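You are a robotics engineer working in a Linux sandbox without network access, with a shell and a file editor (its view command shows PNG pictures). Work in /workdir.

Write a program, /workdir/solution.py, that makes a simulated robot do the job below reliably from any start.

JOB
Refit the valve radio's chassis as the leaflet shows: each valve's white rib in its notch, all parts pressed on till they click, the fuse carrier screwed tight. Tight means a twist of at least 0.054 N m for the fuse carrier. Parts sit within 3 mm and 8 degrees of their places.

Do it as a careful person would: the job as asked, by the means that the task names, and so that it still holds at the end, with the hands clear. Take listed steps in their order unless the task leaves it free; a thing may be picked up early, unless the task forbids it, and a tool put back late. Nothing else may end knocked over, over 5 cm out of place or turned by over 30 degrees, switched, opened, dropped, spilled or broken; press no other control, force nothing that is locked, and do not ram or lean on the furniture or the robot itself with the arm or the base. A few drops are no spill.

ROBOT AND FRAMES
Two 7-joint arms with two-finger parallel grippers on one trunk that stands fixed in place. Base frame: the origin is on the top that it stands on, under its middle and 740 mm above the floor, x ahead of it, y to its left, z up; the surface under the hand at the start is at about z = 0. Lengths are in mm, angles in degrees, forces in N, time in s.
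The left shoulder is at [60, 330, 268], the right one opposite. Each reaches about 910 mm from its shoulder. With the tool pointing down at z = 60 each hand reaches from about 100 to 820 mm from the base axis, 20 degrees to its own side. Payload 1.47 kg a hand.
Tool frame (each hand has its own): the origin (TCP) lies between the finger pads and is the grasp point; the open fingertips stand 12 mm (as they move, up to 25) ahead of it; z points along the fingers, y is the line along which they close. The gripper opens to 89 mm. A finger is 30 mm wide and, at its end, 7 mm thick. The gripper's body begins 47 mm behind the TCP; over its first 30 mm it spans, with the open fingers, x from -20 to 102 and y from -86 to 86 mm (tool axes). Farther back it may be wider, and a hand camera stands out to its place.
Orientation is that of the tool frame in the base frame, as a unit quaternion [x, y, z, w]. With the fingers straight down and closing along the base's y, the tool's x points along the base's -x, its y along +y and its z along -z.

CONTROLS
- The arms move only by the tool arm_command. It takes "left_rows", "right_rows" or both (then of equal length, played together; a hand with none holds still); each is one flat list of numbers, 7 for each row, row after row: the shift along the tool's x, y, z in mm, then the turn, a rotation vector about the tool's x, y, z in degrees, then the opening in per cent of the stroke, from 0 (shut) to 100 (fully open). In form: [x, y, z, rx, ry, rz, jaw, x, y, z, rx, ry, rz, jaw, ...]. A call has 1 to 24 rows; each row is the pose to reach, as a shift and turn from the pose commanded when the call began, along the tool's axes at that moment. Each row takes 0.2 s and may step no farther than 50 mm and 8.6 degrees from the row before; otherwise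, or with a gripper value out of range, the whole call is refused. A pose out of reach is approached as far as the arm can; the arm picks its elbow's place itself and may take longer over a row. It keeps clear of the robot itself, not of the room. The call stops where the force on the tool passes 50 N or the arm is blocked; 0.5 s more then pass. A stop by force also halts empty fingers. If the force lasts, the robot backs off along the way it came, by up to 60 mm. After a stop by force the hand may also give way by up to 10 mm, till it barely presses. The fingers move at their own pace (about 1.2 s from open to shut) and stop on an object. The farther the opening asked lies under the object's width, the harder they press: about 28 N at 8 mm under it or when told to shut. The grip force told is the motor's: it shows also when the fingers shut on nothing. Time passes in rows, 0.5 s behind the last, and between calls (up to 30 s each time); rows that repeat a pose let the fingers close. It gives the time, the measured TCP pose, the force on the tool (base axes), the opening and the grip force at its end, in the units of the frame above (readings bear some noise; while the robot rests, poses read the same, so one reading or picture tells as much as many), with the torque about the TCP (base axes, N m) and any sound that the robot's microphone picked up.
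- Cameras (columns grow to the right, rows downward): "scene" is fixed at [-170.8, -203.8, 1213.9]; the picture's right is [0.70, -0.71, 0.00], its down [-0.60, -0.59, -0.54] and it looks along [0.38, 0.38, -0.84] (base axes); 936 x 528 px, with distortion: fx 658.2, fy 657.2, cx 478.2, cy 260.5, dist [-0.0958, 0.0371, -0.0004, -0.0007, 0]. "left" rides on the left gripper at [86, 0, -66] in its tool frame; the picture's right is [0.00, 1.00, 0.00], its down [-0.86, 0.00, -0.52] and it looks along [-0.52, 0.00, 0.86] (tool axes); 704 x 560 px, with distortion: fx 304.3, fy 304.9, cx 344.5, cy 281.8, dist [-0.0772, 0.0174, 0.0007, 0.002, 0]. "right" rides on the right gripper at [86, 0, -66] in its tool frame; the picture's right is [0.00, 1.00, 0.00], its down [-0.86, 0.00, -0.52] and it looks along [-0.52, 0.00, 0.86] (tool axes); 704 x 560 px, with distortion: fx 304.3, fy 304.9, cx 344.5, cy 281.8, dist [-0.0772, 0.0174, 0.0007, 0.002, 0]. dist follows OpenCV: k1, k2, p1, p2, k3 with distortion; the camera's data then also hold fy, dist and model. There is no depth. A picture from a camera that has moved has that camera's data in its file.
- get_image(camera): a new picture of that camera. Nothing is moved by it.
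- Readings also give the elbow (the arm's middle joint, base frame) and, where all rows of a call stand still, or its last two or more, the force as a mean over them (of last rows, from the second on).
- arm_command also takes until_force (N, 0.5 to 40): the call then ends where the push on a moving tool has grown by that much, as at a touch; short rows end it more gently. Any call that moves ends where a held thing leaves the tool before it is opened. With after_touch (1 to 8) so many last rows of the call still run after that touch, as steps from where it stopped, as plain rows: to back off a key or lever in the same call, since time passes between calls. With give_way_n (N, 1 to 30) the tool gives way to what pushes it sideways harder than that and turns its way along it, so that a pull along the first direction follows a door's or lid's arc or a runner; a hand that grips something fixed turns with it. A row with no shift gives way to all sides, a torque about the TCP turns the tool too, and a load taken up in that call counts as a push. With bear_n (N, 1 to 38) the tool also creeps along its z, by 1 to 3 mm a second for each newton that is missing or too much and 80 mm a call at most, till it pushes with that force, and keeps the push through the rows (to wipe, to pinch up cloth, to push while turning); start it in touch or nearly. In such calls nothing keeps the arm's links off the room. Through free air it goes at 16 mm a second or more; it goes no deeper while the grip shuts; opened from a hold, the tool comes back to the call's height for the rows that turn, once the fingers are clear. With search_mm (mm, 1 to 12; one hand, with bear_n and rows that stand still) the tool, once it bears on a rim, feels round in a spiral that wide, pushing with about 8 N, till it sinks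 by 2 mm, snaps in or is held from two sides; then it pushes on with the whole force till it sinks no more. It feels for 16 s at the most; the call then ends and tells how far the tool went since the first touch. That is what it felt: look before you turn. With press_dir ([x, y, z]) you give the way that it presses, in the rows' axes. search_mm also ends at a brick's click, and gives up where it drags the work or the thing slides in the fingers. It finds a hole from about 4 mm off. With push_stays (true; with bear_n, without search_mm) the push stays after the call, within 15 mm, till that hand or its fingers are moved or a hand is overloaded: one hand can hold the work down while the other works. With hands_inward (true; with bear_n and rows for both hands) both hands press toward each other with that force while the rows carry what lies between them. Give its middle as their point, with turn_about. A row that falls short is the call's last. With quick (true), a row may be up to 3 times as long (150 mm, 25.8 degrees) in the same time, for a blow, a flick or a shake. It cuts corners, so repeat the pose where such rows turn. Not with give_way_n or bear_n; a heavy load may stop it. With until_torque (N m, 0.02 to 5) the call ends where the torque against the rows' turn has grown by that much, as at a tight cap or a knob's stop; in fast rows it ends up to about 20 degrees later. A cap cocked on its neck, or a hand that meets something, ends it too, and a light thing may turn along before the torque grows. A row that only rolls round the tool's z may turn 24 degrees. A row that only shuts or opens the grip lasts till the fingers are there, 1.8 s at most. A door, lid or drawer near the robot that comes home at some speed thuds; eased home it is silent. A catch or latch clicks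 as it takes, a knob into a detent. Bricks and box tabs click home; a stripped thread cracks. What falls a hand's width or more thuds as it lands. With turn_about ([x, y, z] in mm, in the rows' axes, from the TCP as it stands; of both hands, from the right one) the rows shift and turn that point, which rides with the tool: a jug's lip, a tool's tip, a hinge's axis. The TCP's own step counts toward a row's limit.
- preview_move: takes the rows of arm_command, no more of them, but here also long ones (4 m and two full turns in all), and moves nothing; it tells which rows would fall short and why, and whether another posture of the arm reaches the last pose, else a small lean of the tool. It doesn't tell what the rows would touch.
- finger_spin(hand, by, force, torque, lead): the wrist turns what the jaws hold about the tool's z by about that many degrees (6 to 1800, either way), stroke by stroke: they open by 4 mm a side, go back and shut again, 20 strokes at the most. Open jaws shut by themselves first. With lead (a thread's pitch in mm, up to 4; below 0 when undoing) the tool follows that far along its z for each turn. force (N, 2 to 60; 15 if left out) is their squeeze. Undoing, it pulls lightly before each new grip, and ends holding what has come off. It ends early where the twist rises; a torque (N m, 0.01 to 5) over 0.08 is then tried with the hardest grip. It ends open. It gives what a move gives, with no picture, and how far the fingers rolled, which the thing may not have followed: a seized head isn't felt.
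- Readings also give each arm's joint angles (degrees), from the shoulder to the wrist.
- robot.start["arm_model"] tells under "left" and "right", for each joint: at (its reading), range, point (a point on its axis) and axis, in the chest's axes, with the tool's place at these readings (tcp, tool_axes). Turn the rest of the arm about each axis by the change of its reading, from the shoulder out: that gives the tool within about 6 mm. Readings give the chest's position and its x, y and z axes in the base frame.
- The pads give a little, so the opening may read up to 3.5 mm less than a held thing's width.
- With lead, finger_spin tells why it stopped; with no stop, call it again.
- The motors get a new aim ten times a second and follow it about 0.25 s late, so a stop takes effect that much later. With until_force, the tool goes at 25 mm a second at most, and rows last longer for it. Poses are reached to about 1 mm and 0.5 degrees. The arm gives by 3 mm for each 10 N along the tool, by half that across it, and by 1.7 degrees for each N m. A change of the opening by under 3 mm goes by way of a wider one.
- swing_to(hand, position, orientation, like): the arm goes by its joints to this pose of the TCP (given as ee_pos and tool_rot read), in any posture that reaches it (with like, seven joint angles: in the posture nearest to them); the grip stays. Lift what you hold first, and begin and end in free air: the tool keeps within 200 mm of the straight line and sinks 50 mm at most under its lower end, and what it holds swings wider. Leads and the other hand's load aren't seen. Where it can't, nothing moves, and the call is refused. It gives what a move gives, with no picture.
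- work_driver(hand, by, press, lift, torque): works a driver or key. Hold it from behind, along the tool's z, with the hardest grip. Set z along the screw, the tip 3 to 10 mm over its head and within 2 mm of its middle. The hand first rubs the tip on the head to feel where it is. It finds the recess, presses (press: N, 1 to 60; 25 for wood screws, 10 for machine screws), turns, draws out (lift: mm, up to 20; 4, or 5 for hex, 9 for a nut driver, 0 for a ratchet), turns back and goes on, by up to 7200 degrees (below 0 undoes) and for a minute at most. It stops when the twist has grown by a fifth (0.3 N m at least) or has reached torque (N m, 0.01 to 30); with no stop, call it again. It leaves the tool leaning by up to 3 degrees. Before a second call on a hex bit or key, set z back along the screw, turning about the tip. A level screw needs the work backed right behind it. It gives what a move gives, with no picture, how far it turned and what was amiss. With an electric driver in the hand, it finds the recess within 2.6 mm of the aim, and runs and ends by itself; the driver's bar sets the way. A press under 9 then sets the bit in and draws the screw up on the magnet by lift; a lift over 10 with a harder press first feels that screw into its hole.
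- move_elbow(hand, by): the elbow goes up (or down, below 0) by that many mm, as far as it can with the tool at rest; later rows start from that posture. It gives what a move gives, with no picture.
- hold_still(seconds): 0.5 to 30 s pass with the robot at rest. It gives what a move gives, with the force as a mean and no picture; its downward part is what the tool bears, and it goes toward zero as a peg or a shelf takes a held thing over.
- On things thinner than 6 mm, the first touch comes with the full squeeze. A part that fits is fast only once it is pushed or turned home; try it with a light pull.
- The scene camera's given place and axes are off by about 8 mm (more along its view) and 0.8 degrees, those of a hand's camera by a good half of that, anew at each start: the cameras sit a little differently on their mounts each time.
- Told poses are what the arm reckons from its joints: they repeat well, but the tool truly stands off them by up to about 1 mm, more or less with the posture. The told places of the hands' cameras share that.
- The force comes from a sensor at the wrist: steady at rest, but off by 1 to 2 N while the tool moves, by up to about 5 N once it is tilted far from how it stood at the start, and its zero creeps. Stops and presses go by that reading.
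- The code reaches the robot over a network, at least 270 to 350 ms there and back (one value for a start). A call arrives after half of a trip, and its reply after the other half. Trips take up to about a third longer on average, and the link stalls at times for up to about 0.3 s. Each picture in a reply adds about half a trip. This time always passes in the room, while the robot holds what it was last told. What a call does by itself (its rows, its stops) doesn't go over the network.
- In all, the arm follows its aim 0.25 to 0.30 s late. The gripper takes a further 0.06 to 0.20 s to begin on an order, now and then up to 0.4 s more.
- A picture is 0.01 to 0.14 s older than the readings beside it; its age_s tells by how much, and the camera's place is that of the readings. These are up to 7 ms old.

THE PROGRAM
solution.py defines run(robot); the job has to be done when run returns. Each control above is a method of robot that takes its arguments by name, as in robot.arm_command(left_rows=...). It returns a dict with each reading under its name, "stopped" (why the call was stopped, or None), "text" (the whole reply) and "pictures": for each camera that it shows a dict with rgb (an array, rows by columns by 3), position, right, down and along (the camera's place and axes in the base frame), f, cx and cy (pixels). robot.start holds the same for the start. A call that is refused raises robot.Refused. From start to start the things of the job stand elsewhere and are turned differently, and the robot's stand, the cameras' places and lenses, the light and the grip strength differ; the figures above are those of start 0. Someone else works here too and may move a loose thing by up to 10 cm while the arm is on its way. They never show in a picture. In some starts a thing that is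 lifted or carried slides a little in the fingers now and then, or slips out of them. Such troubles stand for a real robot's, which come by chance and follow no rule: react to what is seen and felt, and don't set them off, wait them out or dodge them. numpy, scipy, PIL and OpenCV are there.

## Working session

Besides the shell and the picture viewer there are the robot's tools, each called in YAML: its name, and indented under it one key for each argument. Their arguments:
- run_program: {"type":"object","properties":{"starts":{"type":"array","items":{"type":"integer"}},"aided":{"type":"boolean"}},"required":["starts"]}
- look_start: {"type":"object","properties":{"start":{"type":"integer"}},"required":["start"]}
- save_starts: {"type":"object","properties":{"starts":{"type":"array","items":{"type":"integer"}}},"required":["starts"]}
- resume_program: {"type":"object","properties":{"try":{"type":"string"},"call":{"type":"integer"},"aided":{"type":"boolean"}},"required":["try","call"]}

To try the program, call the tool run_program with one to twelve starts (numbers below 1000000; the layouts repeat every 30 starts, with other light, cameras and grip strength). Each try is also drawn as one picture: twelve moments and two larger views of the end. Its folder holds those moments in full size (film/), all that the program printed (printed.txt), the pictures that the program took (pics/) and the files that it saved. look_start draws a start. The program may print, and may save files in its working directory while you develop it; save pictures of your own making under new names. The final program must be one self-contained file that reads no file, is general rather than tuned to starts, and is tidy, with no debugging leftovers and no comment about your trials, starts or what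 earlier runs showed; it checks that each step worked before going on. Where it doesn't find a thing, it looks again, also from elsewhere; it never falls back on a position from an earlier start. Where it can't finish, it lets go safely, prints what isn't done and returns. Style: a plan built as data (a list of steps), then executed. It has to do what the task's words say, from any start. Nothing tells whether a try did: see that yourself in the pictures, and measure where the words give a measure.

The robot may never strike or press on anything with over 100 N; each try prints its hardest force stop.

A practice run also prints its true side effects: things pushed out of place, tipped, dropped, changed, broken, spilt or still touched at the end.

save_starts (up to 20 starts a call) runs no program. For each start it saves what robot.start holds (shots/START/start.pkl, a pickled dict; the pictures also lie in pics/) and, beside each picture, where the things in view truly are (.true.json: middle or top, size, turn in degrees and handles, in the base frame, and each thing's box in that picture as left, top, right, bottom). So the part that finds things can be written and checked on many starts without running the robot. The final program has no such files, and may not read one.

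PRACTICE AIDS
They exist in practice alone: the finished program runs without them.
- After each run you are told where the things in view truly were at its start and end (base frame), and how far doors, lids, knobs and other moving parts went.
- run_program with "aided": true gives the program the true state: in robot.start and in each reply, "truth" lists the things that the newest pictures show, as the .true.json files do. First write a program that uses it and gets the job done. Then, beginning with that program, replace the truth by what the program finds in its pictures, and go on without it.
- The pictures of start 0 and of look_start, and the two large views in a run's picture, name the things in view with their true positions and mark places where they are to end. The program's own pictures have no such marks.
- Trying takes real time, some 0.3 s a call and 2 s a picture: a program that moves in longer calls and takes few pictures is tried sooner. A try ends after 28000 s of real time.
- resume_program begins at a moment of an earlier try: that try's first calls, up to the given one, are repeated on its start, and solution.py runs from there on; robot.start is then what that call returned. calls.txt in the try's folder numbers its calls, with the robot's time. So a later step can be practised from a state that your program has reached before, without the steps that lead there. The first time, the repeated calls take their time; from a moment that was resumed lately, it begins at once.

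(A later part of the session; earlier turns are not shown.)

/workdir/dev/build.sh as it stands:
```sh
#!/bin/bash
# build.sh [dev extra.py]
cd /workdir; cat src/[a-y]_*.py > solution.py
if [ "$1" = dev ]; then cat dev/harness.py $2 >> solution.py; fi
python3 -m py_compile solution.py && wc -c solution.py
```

```bash
cd /workdir; sed -n 46,272p src/d_view.py; cat src/f_kinds.py
```

```text
    def cover(self, balls):
        """For each pixel, the distance of the nearest ball that covers it."""
        depth = np.full(self.rgb.shape[:2], 60000, np.uint16)
        offsets = balls[:, :3] - self.position
        ahead = offsets @ self.axes[:, 2] > np.maximum(0.3 * length(offsets), 0.7 * balls[:, 3])
        for i in sorted(np.flatnonzero(ahead), key=lambda i: -length(offsets[i])):
            sight = unit(offsets[i])
            side = unit(np.cross(sight, self.axes[:, 0] + 0.01))
            rim = balls[i, :3] + circle(1.05 * balls[i, 3] + 3, 0, 12) @ np.array([side, np.cross(sight, side), sight])
            cv2.fillConvexPoly(depth, self.outline(rim).round().astype(np.int32), float(length(offsets[i])))
        return depth

    def sees(self, points, margin=3):
        """Which points lie in the picture with none of the robot before them, and their pixels."""
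        pixels = self.project(points)
        inside = ((pixels > margin) & (pixels < self.size - 1 - margin)).all(-1)
        column, row = np.moveaxis(pixels.round().clip(0, self.size - 1).astype(int), -1, 0)
        return inside & (self.robot_depth[row, column] > length(points - self.position)), pixels


def circle(radius, height, count):
    angle = np.linspace(0, 2 * np.pi, count, endpoint=False)
    return np.stack([radius * np.cos(angle), radius * np.sin(angle), np.full(count, float(height))], -1)


def sample(image, pixels):
    """The image's values at any array of pixels."""
    grid = pixels.astype(np.float32).reshape(-1, pixels.shape[-2] if pixels.ndim > 1 else 1, 2)
    values = cv2.remap(image, grid, None, cv2.INTER_LINEAR, borderMode=cv2.BORDER_REPLICATE)
    return values.reshape(pixels.shape[:-1] + image.shape[2:]).astype(np.float32)


def hidden(eye, points, prisms):
    """Which points some of the prisms hide from an eye."""
    offsets = eye - points
    steps = np.minimum(np.arange(6, 160, 11.0), length(offsets)[..., None] - 1)[..., None]
    way = points[..., None, :] + steps * unit(offsets)[..., None, :]
    return (prism_gaps(np.concatenate([way, 0 * steps], -1), prisms) < -0.5).any(-1)


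def level_grid(low, high, step, height):
    """Points of a level plane; rows run along y and columns along x."""
    x, y = np.meshgrid(np.arange(low[0], high[0], step), np.arange(low[1], high[1], step))
    return np.stack([x, y, np.full(x.shape, float(height))], -1)


def tone(rgb):
    return np.log(np.asarray(rgb, np.float32) + 12)


def slopes(function, values):
    """A function's value and its derivatives by each of its arguments."""
    middle = function(values)
    return middle, np.stack([(function(values + 0.01 * step) - middle) / 0.01 for step in np.eye(len(values))], -1)


# ---------------------------------------------------------------- the chassis

PLATE_HALF, PLATE_TOP, PLATE_GREY, WOOD = (175.0, 107.5), 45.0, (102, 100, 91), (115, 85, 50)
Patch = namedtuple("Patch", "centre half height colour around")
# The painted patches of the chassis: rectangles have two half sizes, discs a radius.
PATCHES = [Patch((0, 0), (174.0, 106.6), 43.4, PLATE_GREY, (78, 62, 44)),
           Patch((69.6, -40), (92.7, 15.2), 48, (170, 150, 100), (50, 40, 30)),
           *(Patch(centre, radius, PLATE_TOP, colour, PLATE_GREY) for centre, radius, colour in (
               ((-135, 75), 22.5, (36, 32, 28)), ((-72, 75), 22.5, (150, 143, 135)),
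               ((-135, 12), 23.5, (105, 38, 31)), ((-15, 12), 23.5, (138, 100, 38)), ((105, 12), 23.5, (57, 70, 94)),
               ((-148, -62), 15, (47, 86, 51)), ((-103, -62), 15, (161, 132, 35)), ((-58, -62), 15, (84, 52, 93))))]
TRANSFORMER = ((128, 76), (39, 25))


def patch_edge(patch):
    """Points along a patch's edge, with the outward direction at each."""
    if np.isscalar(patch.half):
        outward = circle(1, 0, int(1.2 * patch.half))
        return (*patch.centre, patch.height) + patch.half * outward, outward
    points, outward = [], []
    for axis, sign in itertools.product((0, 1), (1, -1)):
        for along in np.linspace(6 - patch.half[1 - axis], patch.half[1 - axis] - 6, int(patch.half[1 - axis] / 5)):
            points.append(np.eye(3)[axis] * sign * patch.half[axis] + np.eye(3)[1 - axis] * along)
            outward.append(np.eye(3)[axis] * sign)
    return (*patch.centre, patch.height) + np.array(points), np.array(outward)


def chassis_picture(yaw, step, reach):
    """The empty chassis on the table as seen from above, and the pixels that count."""
    spots = level_grid((-reach, -reach), (reach + 1, reach + 1), step, 0) @ turn(2, yaw)
    picture = np.tile(tone(WOOD), spots.shape[:2] + (1,))
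    for patch in PATCHES + [Patch(*TRANSFORMER, 0, (50, 36, 30), None)]:
        offsets = spots[..., :2] - patch.centre
        picture[length(offsets) < patch.half if np.isscalar(patch.half)
                else (abs(offsets) < patch.half).all(-1)] = tone(patch.colour)
    return picture, (abs(spots[..., :2]) < np.add(PLATE_HALF, 12)).all(-1)


def hues(tones):
    """Colour apart from brightness, and a little of the brightness."""
    return tones @ np.array([[0.7, 0.4, 0.2], [0, -0.8, 0.2], [-0.7, 0.4, 0.2]], np.float32)


def mosaic(views, grid):
    """The tones of a level grid of points, averaged over the pictures, and where they were seen."""
    total, weights = np.zeros(grid.shape, np.float32), np.zeros(grid.shape[:2], np.float32)
    for view in views:
        (seen, pixels), offsets = view.sees(grid), grid - view.position
        weight = seen * (view.focal[0] * offsets[..., 2] / length(offsets) ** 2) ** 4
        total += weight[..., None] * tone(sample(cv2.GaussianBlur(view.smooth, (0, 0), 1), pixels))
        weights += weight
    return total / np.maximum(weights, 1e-9)[..., None], weights > 0.004


def match_chassis(views):
    """The best match of the chassis in some pictures: score, x, y, yaw."""
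    step, reach, best = 6.0, 216, (0.0, 0, 0, 0)
    grid = level_grid((-100, -550), (730, 950), step, PLATE_TOP)
    picture, seen = mosaic(views, grid)
    if seen.sum() < 2000:
        return best
    picture = hues(picture)
    weight = seen.astype(np.float32)
    picture = (picture - picture[seen].mean(0)) * weight[..., None]
    energy = (picture ** 2).sum(-1)

    def correlate(image, kernel):
        return cv2.matchTemplate(image, kernel, cv2.TM_CCORR)

    for yaw in range(0, 360, 5):
        model, counts = chassis_picture(yaw, step, reach)
        model, counts = hues(model), counts.astype(np.float32)
        model = (model - model[counts > 0].mean(0)) * counts[..., None]
        area = np.maximum(correlate(weight, counts), 1)
        sums = [(correlate(picture[..., c], counts), correlate(weight, model[..., c])) for c in range(3)]
        joint = correlate(picture, model) - sum(a * b for a, b in sums) / area
        spread = correlate(energy, counts) - sum(a * a for a, _ in sums) / area
        score = joint / np.sqrt(np.maximum(spread, 5) * (model ** 2).sum())
        row, column = np.unravel_index(score.argmax(), score.shape)
        best = max(best, (score[row, column], *(grid[row, column, :2] + reach), yaw))
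    return best


class Chassis:
    """The chassis' place and the hand cameras' seats on their mounts, refined by every picture of it."""

    MOUNT = np.array([3.3, 3.3, 6.5, 0.35, 0.35, 0.35])
    ARM_ERROR = np.array([0.5, 0.5, 0.4, 0.1, 0.1, 0.1])
    CREEP = np.r_[np.zeros(12), 0.03, 0.03, 0, 0.005]
    SLOTS = {"left": slice(0, 6), "right": slice(6, 12)}

    def __init__(self):
        self.state = np.zeros(16)
        self.spread = np.diag(np.r_[self.MOUNT, self.MOUNT, np.ones(4)] ** 2)
        edges = [patch_edge(patch) for patch in PATCHES]
        self.points, self.outward = (np.concatenate(each) for each in zip(*edges))
        self.contrast = np.concatenate([np.tile(np.subtract(patch.around, patch.colour), (len(points), 1))
                                        for patch, (points, _) in zip(PATCHES, edges)])

    def guess(self, x, y, yaw):
        self.state[12:] = x, y, 0, yaw
        self.spread[12:], self.spread[:, 12:] = 0, 0
        self.spread[12:, 12:] = np.diag(np.array([6, 6, 0.3, 2]) ** 2)

    @property
    def yaw(self):
        return self.state[15]

    def place(self, points):
        """Points given in the chassis' frame, in the base frame."""
        return self.state[12:15] + np.asarray(points, float) @ turn(2, self.yaw).T

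    def mount(self, camera):
        return self.state[self.SLOTS[camera]] if camera in HANDS else np.zeros(6)

    def fit(self, view, mounted):
        """Refine by the edges in a hand's picture; returns how many edge points were due and how many fit."""
        links = np.zeros((10, 22))
        links[:6, self.SLOTS[view.camera]] = links[:6, 16:] = np.eye(6)
        links[6:, 12:16] = np.eye(4)
        prior = np.r_[self.state, np.zeros(6)]
        spread = np.zeros((22, 22))
        spread[:16, :16], spread[16:, 16:] = self.spread + np.diag(self.CREEP ** 2), np.diag(self.ARM_ERROR ** 2)

        def placed(values, points=self.points):
            view.correct(values[:6])
            return values[6:9] + points @ turn(2, values[9]).T

        state = prior
        doubt = np.sqrt(np.diag(links @ spread @ links.T))
        for window in (12, 9, 6, 4, 3, 2, 2)[0 if doubt.max() > 2.5 else 2:]:
            pixels, rates = slopes(lambda values: view.project(placed(values)), links @ state)
            along, across = (view.project(placed(links @ state, self.points + step)) - pixels
                             for step in (np.cross(UP, self.outward), self.outward))
            normals = unit(along[:, ::-1] * (1, -1))
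            normals *= np.sign((normals * across).sum(-1))[:, None]
            points = placed(links @ state)
            due = (view.sees(points, window + 2)[0] & ((normals * across).sum(-1) > 0.3)
                   & ~hidden(view.position, points, mounted))
            if due.sum() < 40:
                view.correct(self.mount(view.camera))
                return int(due.sum()), 0
            shifts, found = edge_shifts(view.smooth, pixels, normals, self.contrast, window)
            found &= due
            rates, start = np.einsum("ni,nij->nj", normals, rates)[found] @ links, state
            for _ in range(4):
                misses = shifts[found] - rates @ (state - start)
                weights = 1 / (0.4 + window / 10) ** 2 / (1 + (misses / (0.2 * window + 0.1)) ** 2)
                information = np.linalg.inv(spread) + rates.T @ (weights[:, None] * rates)
                state = prior + np.linalg.solve(information, rates.T @ (weights * (shifts[found] + rates @ (start - prior))))
        good = int((abs(misses) < 0.8).sum())
        if good < max(40, 0.45 * due.sum()):
            view.correct(self.mount(view.camera))
            return int(due.sum()), 0
        self.state, self.spread = state[:16], np.linalg.inv(information)[:16, :16]
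        view.correct((links @ state)[:6])
        return int(due.sum()), good


def edge_shifts(image, pixels, normals, contrast, window):
    """How far along each normal an edge of the expected colour contrast lies, and whether there is one."""
    steps = np.arange(-window - 0.75, window + 0.8, 0.25)
    profile = sample(image, pixels[:, None] + normals[:, None] * steps[:, None])
    change = profile[:, 6:] - profile[:, :-6]
    wanted = (change * unit(contrast)[:, None]).sum(-1)
    strength = wanted - 0.7 * np.sqrt(np.maximum((change ** 2).sum(-1) - wanted ** 2, 0))
    peak = strength.argmax(1)
    inner = peak.clip(1, strength.shape[1] - 2)
    before, at, after = (wanted[np.arange(len(peak)), inner + k] for k in (-1, 0, 1))
    fine = (0.5 * (before - after) / np.minimum(before - 2 * at + after, -1e-4)).clip(-2, 2)
    return steps[3:-3][inner] + 0.25 * fine, (peak == inner) & (strength.max(1) > 0.05 * length(contrast))

# ---------------------------------------------------------------- the parts

@dataclass(frozen=True)
class Kind:
    """A kind of part in its own frame: z up from its foot, x toward its rib or across a flat side."""
    name: str
    profile: tuple          # pairs of height and radius; for a box, of height and half size along x
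    floor: float = 0.0      # the fingertips stay above this height
    entry: float = 0.0      # how far above its seat it may first touch
    breadth: float = 0.0    # a box's half size along y
    symmetry: int = 0       # how many turns about z look alike; 0 for a round part

    @property
    def height(self):
        return self.profile[-1][0]

    @property
    def radius(self):
        return max(radius for _, radius in self.profile)

    @property
    def keyed(self):
        return self.symmetry == 1

    def waist(self):
        """Heights, a millimetre apart, at which it is at its widest."""
        heights = np.arange(self.height)
        return heights[np.interp(heights, *zip(*self.profile)) > self.radius - 0.8]

    def rings(self, count=24):
        """Its surface as level rings of points."""
        if not self.breadth:
            return np.array([circle(radius, height, count) for height, radius in self.profile])
        square = circle(1, 0, count)
        square /= abs(square).max(-1, keepdims=True)
        return np.array([square * (radius, self.breadth, 0) + height * UP for height, radius in self.profile])

    def balls(self):
        radius = math.hypot(self.radius, self.breadth)
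        count = math.ceil(self.height / radius)
        return np.array([(0, 0, z, 1.1 * radius) for z in (np.arange(count) + 0.5) * self.height / count])


RIB_RADIUS = 13.9
RIB_CORNERS = np.array([(out, side, 0) for out in (12.3, 15.5) for side in (-2.1, 2.1)])
VALVE_BASE = ((0, 12.3), (19.9, 12.3))
SMALL_VALVE = VALVE_BASE + ((20, 13), (26, 14.3), (54, 14.3), (65, 8.5), (68, 3.6), (76, 3.4))
KNOB = Kind("brown knob", ((0, 14), (17.5, 14), (20, 11.5)), 5, 13)
COILS = [Kind(colour + " coil", ((0, 10.5), (36, 10.5)), 14, 19) for colour in ("purple", "yellow", "green")]
LINK = Kind("white voltage link", ((0, 7), (24, 7)), 11, 9, 12, 2)
FUSE = Kind("fuse carrier", ((0, 4.5), (11.9, 4.5), (12, 9.5), (26.5, 9.5), (28, 8)), 14, 10)
CAPACITOR = Kind("orange capacitor", ((0, 12.3), (56.5, 12.3), (58, 11)), 24, 13)
FILTER = Kind("square filter can", ((0, 15.5), (52, 15.5)), 18, 41, 15.5, 4)
BLUE, GOLD, RED = (Kind(colour + " valve", SMALL_VALVE, 28, 11, 0, 1) for colour in ("blue", "gold", "red"))
SILVER = Kind("silver valve", VALVE_BASE + ((20, 14), (26, 16.5), (74, 16.5), (85, 11), (92, 2)), 36, 11, 0, 1)
BLACK = Kind("black valve", VALVE_BASE + ((20, 13), (57, 20.5), (61, 20.5), (74, 13.6), (86, 13), (93, 8.5), (96, 1)), 46, 11, 0, 1)
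CAN = Kind("screening can", ((0, 19.5), (64, 19.5)), 36, 77)
BLOCK = Kind("wooden block", ((0, 22), (12, 22)), breadth=22, symmetry=4)
KINDS = [KNOB, *COILS, LINK, FUSE, CAPACITOR, FILTER, BLUE, GOLD, RED, SILVER, BLACK, CAN, BLOCK]
```

```bash
cd /workdir; cat src/g_parts.py; head -c 600 src/y_net.py; echo ...; tail -c 300 src/y_net.py
```

```text
@dataclass(eq=False)
class Thing:
    """One part, where it was last seen."""
    kind: Kind
    foot: np.ndarray
    axes: np.ndarray
    doubt: float = 0.0      # how far off its place may be
    trust: float = 0.0      # how much speaks for its being there
    sense: float = 0.0      # for a part that lies or has lain, how much speaks for this end being its top
    seen: int = 0           # the number of the last look that showed it
    stripes: np.ndarray = field(default_factory=lambda: np.zeros((2, 180)))
    failed: list = field(default_factory=list)      # the hands and tool axes with which it has been tried
    misfits: list = field(default_factory=list)     # the steps in whose place it has not become fast

    @property
    def middle(self):
        return self.foot + self.axes[:, 2] * self.kind.height / 2

    @property
    def standing(self):
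        return self.axes[2, 2] > 0.95

    def rings(self, count=24):
        return self.foot + self.kind.rings(count) @ self.axes.T

    def prism(self):
        kind, top = self.kind, self.rings(8)[..., 2].max()
        if abs(self.axes[2, 2]) < 0.95:
            return prism(self.middle, (kind.height / 2, max(kind.radius, kind.breadth)), bearing(self.axes[:, 2]), top)
        if kind.breadth:
            return prism(self.middle, (kind.radius, kind.breadth), bearing(self.axes[:, 0]), top)
        return prism(self.middle, (0, 0), 0, top, kind.radius)

    def moved(self, change):
        """The same part shifted, and turned about its middle."""
        axes = spin(change[3:]) @ self.axes
        return Thing(self.kind, self.middle + change[:3] - axes[:, 2] * self.kind.height / 2, axes)

    def balls(self):
        return carry_balls(self.kind.balls(), self.foot, self.axes)

    def overlaps(self, other):
        return ball_gap(self.balls(), other.balls()) < -8

    def reversed(self):
        """The same lying part with its ends exchanged."""
        return replace(self, foot=2 * self.middle - self.foot, axes=turn(2, 180) @ self.axes)

    def agree_on_top(self, other):
        """Let a new sight vote on which end is the top; returns it, turned as the vote has gone."""
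        opposed = self.axes[:, 2] @ other.axes[:, 2] < 0
        self.sense += -other.sense if opposed else other.sense
        if self.sense < 0:
            turned = self.reversed()
            self.foot, self.axes, self.sense = turned.foot, turned.axes, -self.sense
            return other
        return other.reversed() if opposed else other

    def merge(self, other):
        """Take in a new sight of the same part."""
        self.trust = min(self.trust + other.trust, 4)
        if not self.standing:
            other = self.agree_on_top(other)
        moved = length(other.middle - self.middle) > 4 + 2 * (self.doubt + other.doubt)
        self.stripes = other.stripes + self.stripes * (not moved)
        if moved or other.doubt < self.doubt + 0.3:
            self.foot, self.doubt = other.foot, other.doubt
            if not self.standing:
                self.axes = other.axes
            elif self.kind.breadth:
                change = bearing(other.axes[:, 0]) - bearing(self.axes[:, 0])
                self.axes = turn(2, wrap(change, 360 / self.kind.symmetry)) @ self.axes


def lying(kind, middle, heading):
    """A part on its side, its top toward this heading."""
    axes = turn(2, heading) @ turn(1, 90)
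    return Thing(kind, middle - axes[:, 2] * kind.height / 2, axes)


# ---------------------------------------------------------------- finding parts in a picture

def unpack_network():
    """The layers of the small network that tells the kinds of part from the background."""
    packed = zlib.decompress(base64.b85decode("".join(NETWORK.split())))
    layers, at = {}, 0
    for name, (taps, inputs, outputs) in NETWORK_SHAPE.items():
        scale, bias = np.frombuffer(packed, "<f2", 2 * outputs, at).astype(np.float32).reshape(2, -1)
        weights = np.frombuffer(packed, np.int8, taps * inputs * outputs, at + 4 * outputs)
        layers[name] = weights.reshape(taps, inputs, outputs) * scale, bias
        at += 4 * outputs + weights.size
    return layers


def run_network(layers, rgb):
    """At half size, for each pixel: log odds of background and of each kind, height on the part, log odds of a rib."""
    def mix(name, image):
        return image @ layers[name][0][0] + layers[name][1]

    def convolve(name, image, spread=1):
        (weights, bias), (rows, columns, _) = layers[name], image.shape
        padded = np.pad(np.maximum(image, 0), ((spread, spread), (spread, spread), (0, 0)))
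        image = image + bias
        for tap, (i, j) in zip(weights, itertools.product((0, spread, 2 * spread), repeat=2)):
            image += padded[i:i + rows, j:j + columns] @ tap
        return image

    def gather(image, size):
        patches = np.lib.stride_tricks.sliding_window_view(image, (size, size, image.shape[2]))[::2, ::2]
        return patches.reshape(*patches.shape[:2], -1)

    rows, columns, _ = rgb.shape
    image = (tone(rgb) - np.float32((4.7, 4.5, 4.2))) @ np.float32(((0.6, 1.8, 1.5), (0.6, 0, -3), (0.6, -1.8, 1.5)))
    image = np.pad(image, ((1, 1 + -rows % 16), (1, 1 + -columns % 16), (0, 0)), "edge")
    levels = [convolve("e1", mix("stem", gather(image, 4)))]
    for level in "234":
        levels.append(convolve("e" + level, mix("d" + level, gather(np.maximum(levels[-1], 0), 2))))
    image = convolve("f4", levels.pop(), 2)
    for level in "321":
        image = convolve("g" + level, levels.pop() + mix("u" + level, np.maximum(image, 0)).repeat(2, 0).repeat(2, 1))
    return mix("out", np.maximum(image, 0))[:rows // 2, :columns // 2]


def segment(layers, view, expected):
    """Chances of the kinds, heights on the parts and chances of a rib; what is near is judged in a halved picture."""
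    outputs = run_network(layers, view.rgb)
    size = outputs.shape[1::-1]
    pixels = level_grid((0, 0), view.size, 16, 0)[..., :2] + 8
    ground = cv2.resize(length(view.on_level(pixels, 10) - view.position), size)
    near = (view.focal[0] / np.minimum(ground, view.cover(expected)[::2, ::2]) - 1.6).clip(0, 0.6) / 0.6
    if near.any():
        coarse = cv2.resize(run_network(layers, cv2.resize(view.rgb, size, interpolation=cv2.INTER_AREA)), size)
        outputs = outputs + near[..., None].astype(np.float32) * (coarse - outputs)
    odds = np.exp(outputs[..., :-2] - outputs[..., :-2].max(-1, keepdims=True))
    return (odds / odds.sum(-1, keepdims=True), (outputs[..., -2].clip(-1, 1) + 1) / 2,
            (np.tanh(outputs[..., -1] / 2) + 1) / 2)


class Sighting:
    """The parts in one picture: fits their shapes to the pixels that the network gives to their kind."""

    SLIDE, SLIDE_AND_TURN = np.eye(6)[[0, 1]], np.eye(6)[[0, 1, 5]]
    FAINTEST, LEASH = 0.6, 30.0

    def __init__(self, view, layers, fixed, expected):
        self.view, self.fixed = view, fixed
        balls = np.concatenate([np.zeros((0, 4))] + [thing.balls() for thing in expected])
        self.chances, self.heights, self.ribs = segment(layers, view, balls)
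        self.labels = self.chances.argmax(-1)
        self.unclaimed = self.labels > 0
        self.chassis_due, self.chassis_found, self.true_eye = 0, 0, (view.position, view.axes)
        self.twisted = 0.0

    def as_told(self, point):
        """Where a point of the chassis lies as the arm reckons it in this posture."""
        return self.view.position + self.view.axes @ ((point - self.true_eye[0]) @ self.true_eye[1])

    def scale(self, point):
        """Pixels to a millimetre at a point."""
        return self.view.focal[0] / length(point - self.view.position)

    def weight(self, thing):
        return min(self.scale(thing.middle), 1.7) ** 2 * (self.scale(thing.middle) > self.FAINTEST)

    def hold(self, thing):
        """Note how a valve in the hand has turned; leave out the held part, and what lies behind it."""
        self.twisted = self.twist(thing) if thing.kind.keyed and thing.standing else 0.0
        self.claim(thing)
        self.view.robot_depth = np.minimum(self.view.robot_depth, self.view.cover(thing.balls()))

    def hulls(self, thing):
        """The thing's slices, each as its outline's corners in space and in the picture."""
        rings = thing.rings()
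        slices = np.concatenate([rings[:-1], rings[1:]], 1)
        pixels = self.view.project(slices)
        corners = [cv2.convexHull(each.astype(np.float32), returnPoints=False)[:, 0] for each in pixels]
        return [(slices[i, which], pixels[i, which]) for i, which in enumerate(corners)]

    def contour(self, thing):
        """Points on the thing's outline, and the outward direction in the picture at each."""
        hulls, points, normals = self.hulls(thing), [], []
        outward = [unit((np.roll(pixels, -1, 0) - pixels)[:, ::-1] * (1, -1)) for _, pixels in hulls]
        for (corners, pixels), directions in zip(hulls, outward):
            run = np.r_[0, np.cumsum(length(np.roll(pixels, -1, 0) - pixels))]
            edge, share = np.divmod(np.interp(np.arange(1, run[-1], 3), run, np.arange(len(run))), 1)
            edge = edge.astype(int)
            points.append(corners[edge] + share[:, None] * (np.roll(corners, -1, 0) - corners)[edge])
            normals.append(directions[edge])
        points, normals = np.concatenate(points), np.concatenate(normals)
        probes = self.view.project(points) + 0.3 * normals
        outer = np.all([(probes @ directions.T > (pixels * directions).sum(-1)).any(-1)
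                        for (_, pixels), directions in zip(hulls, outward)], 0)
        return points[outer], normals[outer]

    def silhouette(self, thing):
        mask = np.zeros(self.labels.shape, np.uint8)
        for _, pixels in self.hulls(thing):
            cv2.fillConvexPoly(mask, (8 * pixels - 4).round().astype(np.int32), 1, cv2.LINE_4, 4)
        return mask

    def in_sight(self, points):
        return self.view.sees(points)[0] & ~hidden(self.view.position, points, self.fixed)

    def refine(self, thing, moves):
        """Shift and turn a thing, by these moves only, till its outline lies on the edge of its pixels."""
        own = np.dstack([self.chances[..., KINDS.index(thing.kind) + 1], self.chances[..., 0]])
        total, information = np.zeros(len(moves)), np.eye(len(moves)) / self.LEASH ** 2
        scale, fitted = self.scale(thing.middle), thing.moved(np.zeros(6))
        for window in 3 + scale * np.array([7, 4, 2, 1]):
            points, normals = self.contour(fitted)
            seen = self.in_sight(points)
            if seen.sum() < 8:
                break
            points, normals = points[seen], normals[seen]
            pixels, steps = self.view.project(points), np.arange(-window, window + 0.1, 0.5)
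            inside, ground = np.moveaxis(sample(own, (pixels[:, None] + normals[:, None] * steps[:, None] - 0.5) / 2), -1, 0)
            lead, rows = inside - ground, np.arange(len(points))
            edges = (lead[:, :-1] > 0) & (lead[:, 1:] <= 0) & (inside[:, :-1] > 0.3)
            at = np.where(edges, abs(steps[:-1] + 0.25), np.inf).argmin(1)
            shifts = steps[at] + 0.5 * lead[rows, at] / np.maximum(lead[rows, at] - lead[rows, at + 1], 1e-6)
            flows = moves[:, None, :3] + np.cross(np.radians(moves[:, None, 3:]), points - fitted.middle)
            rates = ((self.view.project(points + 0.1 * flows) - pixels) * normals).sum(-1).T / 0.1
            change = np.zeros(len(moves))
            for _ in range(3):
                weights = edges.any(1) / (1 + ((shifts - rates @ change) / (0.25 * window)) ** 2) / 6
                information = rates.T @ (weights[:, None] * rates) + np.eye(len(moves)) / self.LEASH ** 2
                change = np.linalg.solve(information, rates.T @ (weights * shifts) - total / self.LEASH ** 2)
            total += change
            fitted = thing.moved(total @ moves)
        fitted.doubt = math.sqrt(np.linalg.inv(information)[:2, :2].trace()) + 0.3 / scale
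        return fitted

    def support(self, thing):
        """How much of the thing is in plain view, and how much of that is shown as its kind."""
        rings = thing.rings(8)
        rings = 0.7 * rings + 0.3 * rings.mean(1, keepdims=True)
        levels = np.linspace(0.1, 0.9, 7) * thing.kind.height
        shares = np.array([np.interp(levels, [z for z, _ in thing.kind.profile], row) for row in np.eye(len(rings))])
        points = np.tensordot(shares.T, rings, 1).reshape(-1, 3)
        column, row = (self.view.project(points) // 2).clip(0, self.view.size // 2 - 1).astype(int).T
        own = self.labels[row, column] == KINDS.index(thing.kind) + 1
        plain = self.in_sight(points) & (own | (self.labels[row, column] == 0))
        return plain.mean(), own[plain].mean() if plain.any() else 0.0

    def claim(self, thing):
        """Mark a thing's pixels as accounted for."""
        own = self.labels == KINDS.index(thing.kind) + 1
        self.unclaimed &= ~(own & (cv2.dilate(self.silhouette(thing), np.ones((5, 5))) > 0))

    def guesses(self, kind, pixels, heights, level):
        """Ways in which a part of this kind could make these pixels: standing, then lying."""
        votes = self.view.on_level(pixels, level + heights * kind.height)
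        few = votes[::1 + len(votes) // 150]
        crowd = length(few[:, None, :2] - few[:, :2]) < 1.2 * kind.radius + kind.breadth / 2
        foot = np.r_[few[crowd[crowd.sum(1).argmax()], :2].mean(0), level]
        foot[:2] += 0.4 * kind.radius * unit(foot - self.view.position)[:2]
        for yaw in np.arange(0, 360 / kind.symmetry, 30) if kind.breadth else [0]:
            yield Thing(kind, foot, turn(2, yaw))
        spots = self.view.on_level(pixels, level + kind.radius)
        middle = spots.mean(0)
        uphill = (heights - heights.mean()) @ (spots - middle)
        longest = np.linalg.svd(spots - middle, full_matrices=False)[2][0]
        for way in (longest, -longest, uphill):
            yield lying(kind, middle, bearing(way))

    def agreement(self, thing, patch):
        """How well a thing agrees with a patch of pixels, 0 to 1; a lying one is judged mainly by its silhouette."""
        mask = self.silhouette(thing) > 0
        row, column = np.nonzero(mask & patch)
        if len(row) < 4:
            return 0.0
        rays = self.view.rays(np.c_[column, row][::1 + len(row) // 100] * 2 + 0.5)
        heights = self.heights[row, column][::1 + len(row) // 100] * thing.kind.height
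        spines = thing.foot + heights[:, None] * thing.axes[:, 2] - self.view.position
        level = (length(np.cross(spines, rays)) < math.hypot(thing.kind.radius, thing.kind.breadth) + 8).mean()
        (plain, shown), covered = self.support(thing), len(row) / patch.sum()
        if thing.standing:
            return shown * (plain > 0.2) * math.sqrt(covered) * level
        overhang = max((self.labels[mask] == 0).mean() - 0.12, 0)
        return shown * (plain > 0.6) * covered ** 2.5 * (1 - overhang) * (0.83 + 0.12 * level)

    def things(self, bears):
        """The parts that account for the unclaimed pixels; bears tells where a part can rest."""
        found = []
        for label in np.unique(self.labels[self.unclaimed]):
            kind = KINDS[label - 1]
            for _ in range(6):
                count, patches, sizes, _ = cv2.connectedComponentsWithStats(
                    (self.unclaimed & (self.labels == label)).astype(np.uint8))
                if count < 2 or sizes[1:, cv2.CC_STAT_AREA].max() < 10:
                    break
                patch = patches == 1 + sizes[1:, cv2.CC_STAT_AREA].argmax()
                thing = self.explain(kind, patch, bears)
                if thing:
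                    found.append(thing)
                    self.claim(thing)
                else:
                    self.unclaimed &= ~patch
        return found

    def explain(self, kind, patch, bears):
        row, column = np.nonzero(patch)
        pixels, best, chosen = np.c_[column, row] * 2 + 0.5, 0.5, None
        for level in (0.0, PLATE_TOP):
            spot = self.view.on_level(pixels.mean(0), level + kind.radius)
            scale = self.scale(spot)
            if scale < self.FAINTEST or not bears(spot, level, 25) or 4 * len(row) < 0.6 * (scale * kind.radius) ** 2:
                continue
            for guess in self.guesses(kind, pixels, self.heights[row, column], level):
                if guess.standing or best < 0.95:
                    thing = self.refine(guess, self.SLIDE if guess.standing and not kind.breadth else self.SLIDE_AND_TURN)
                    score = self.agreement(thing, patch) - 0.1 * (level > 0)
                    if score > best and bears(thing.middle, level):
                        best, chosen = score, thing
        if chosen is None or chosen.doubt > 10:
            return None
        chosen.doubt += 20 * max(0.0, 0.85 - best)
        chosen.trust = self.weight(chosen) * min(1.0, 2.5 * (best - 0.5)) * self.support(chosen)[0]
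        chosen.sense = 0.0 if chosen.standing else chosen.trust
        if kind.keyed and chosen.standing and self.scale(chosen.foot) > 1:
            chosen.stripes = self.stripes(chosen)
        return chosen

    def stripes(self, thing):
        """Round a standing valve's base, in steps of 2 degrees: the weighted chance of its rib, and the weights."""
        outward = circle(1, 0, 180)
        points = thing.foot + RIB_RADIUS * outward[:, None] + np.outer((3.5, 6.5, 9.5, 12.5), UP)
        offsets = self.view.position - points
        facing = (unit(offsets) * outward[:, None]).sum(-1)[:, 0]
        eave = max((radius - RIB_RADIUS) / (height - 10.5) for height, radius in thing.kind.profile[2:])
        cells = (self.view.project(points) - 0.5) / 2
        own = sample(self.chances[..., KINDS.index(thing.kind) + 1] + self.ribs, cells)
        plain = (self.in_sight(points) & (own > 0.3)).all(1) & (facing > 0.22 + 0.6 * eave)
        weights = plain * (facing * self.view.focal[0] / length(offsets[:, 0])) ** 4
        return np.array([weights * sample(self.ribs, cells).mean(1), weights])

    def twist(self, valve):
        """How far a held valve has turned, by the light streak of its rib on the dark base; 0 where that does not show."""
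        foot = self.refine(valve, np.eye(6)[[2]]).foot
        sight = foot - self.view.position

        def across(offsets):
            return wrap(bearing(sight) - bearing(sight + offsets))

        band = VALVE_BASE[0][1] * turn(2, bearing(-sight) + np.arange(-60, 61))[..., 0]
        pixels = self.view.project(foot + band[:, None] + np.outer((6, 8, 10), UP))
        light = tone(sample(self.view.smooth, pixels).min(-1)).mean(1)
        excess = ((light - np.percentile(light, 30)) / 0.9).clip(0, 1) - 0.5
        running, twists = np.cumsum(excess * np.gradient(across(band))), np.arange(-20, 20.1, 0.5)
        corners = across(RIB_CORNERS @ turn(2, -twists) @ valve.axes.T)
        low, high = corners.min(1), corners.max(1)
        scores = (np.interp(high, across(band), running) - np.interp(low, across(band), running)) / (high - low)
        return np.average(twists, weights=np.maximum(scores - scores.max() + 0.05, 0)) if scores.max() > 0.25 else 0.0


def rib_bearing(stripes):
    """Where the white rib points, or None where it has not been seen."""
    chance = stripes[0] / (stripes[1] + 0.01)
    peak = np.convolve(np.tile(chance, 3), np.ones(7), "same")[180:360].argmax()
    near = np.arange(peak - 9, peak + 10)
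    if chance[peak] < 0.35 or stripes[1, near[3:-3] % 180].min() < 0.08:
        return None
    return 2 * np.average(near, weights=np.maximum(chance[near % 180] - 0.3 * chance[peak], 0))


# ---------------------------------------------------------------- the network's layers: taps, inputs, outputs; its weights

NETWORK_SHAPE = {
    "stem": (1, 48, 16), "e1": (9, 16, 16), "d2": (1, 64, 24), "e2": (9, 24, 24),
    "d3": (1, 96, 32), "e3": (9, 32, 32), "d4": (1, 128, 44), "e4": (9, 44, 44),
    "f4": (9, 44, 44), "u3": (1, 44, 32), "g3": (9, 32, 32), "u2": (1, 32, 24),
    "g2": (9, 24, 24), "u1": (1, 24, 16), "g1": (9, 16, 16), "out": (1, 16, 18)}
NETWORK = """
cmV|AdC;zFb{_Oy*IMhopXdF)z0Ya2WNR?Ol6CeuyN%kKCnhsE41pv-nSdc7R6&IdgaRr!1!1UENQespe}poFp$r9a84XxiZA-SLgoG&x36l~g1D-8eQ}...
QZ~DzIgNTFaOfVAARwuKYH_ezr6nP_2;kG>+AFT^E3L3Pd<P9#iyTq`sVHPM_>Nv^+&{;Yw!BvWj(L^dVYCx|9{?m{Kc1_
e)6L)e(>=ppMCa&&p!YD?6>#l&p%mTyuQD@eSZ6VfBqZ4?#s`<czu0weg5go%gbkPKl;)0c>U((&6_uGUVr)K_1iDseEHh_#r4I@o43y|FK@1wmzS3py?puU
C!c(Ay?y(mPd|D4`tvWJ10R3+e1G}$v(G>I^s`TY`J*3vImZ{z>&<6hzWwymH(!4K{QT+L?f)Mk5-SA
"""
```

```bash
cd /workdir; dev/build.sh; mkdir -p keep; cp solution.py keep/solution_032.py; grep -n "HARNESS\|pickle\|open(" solution.py | head; python3 -m pyflakes solution.py 2>/dev/null | head; awk 'length > 140' solution.py | wc -l
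```

```text
167903 solution.py
0
```

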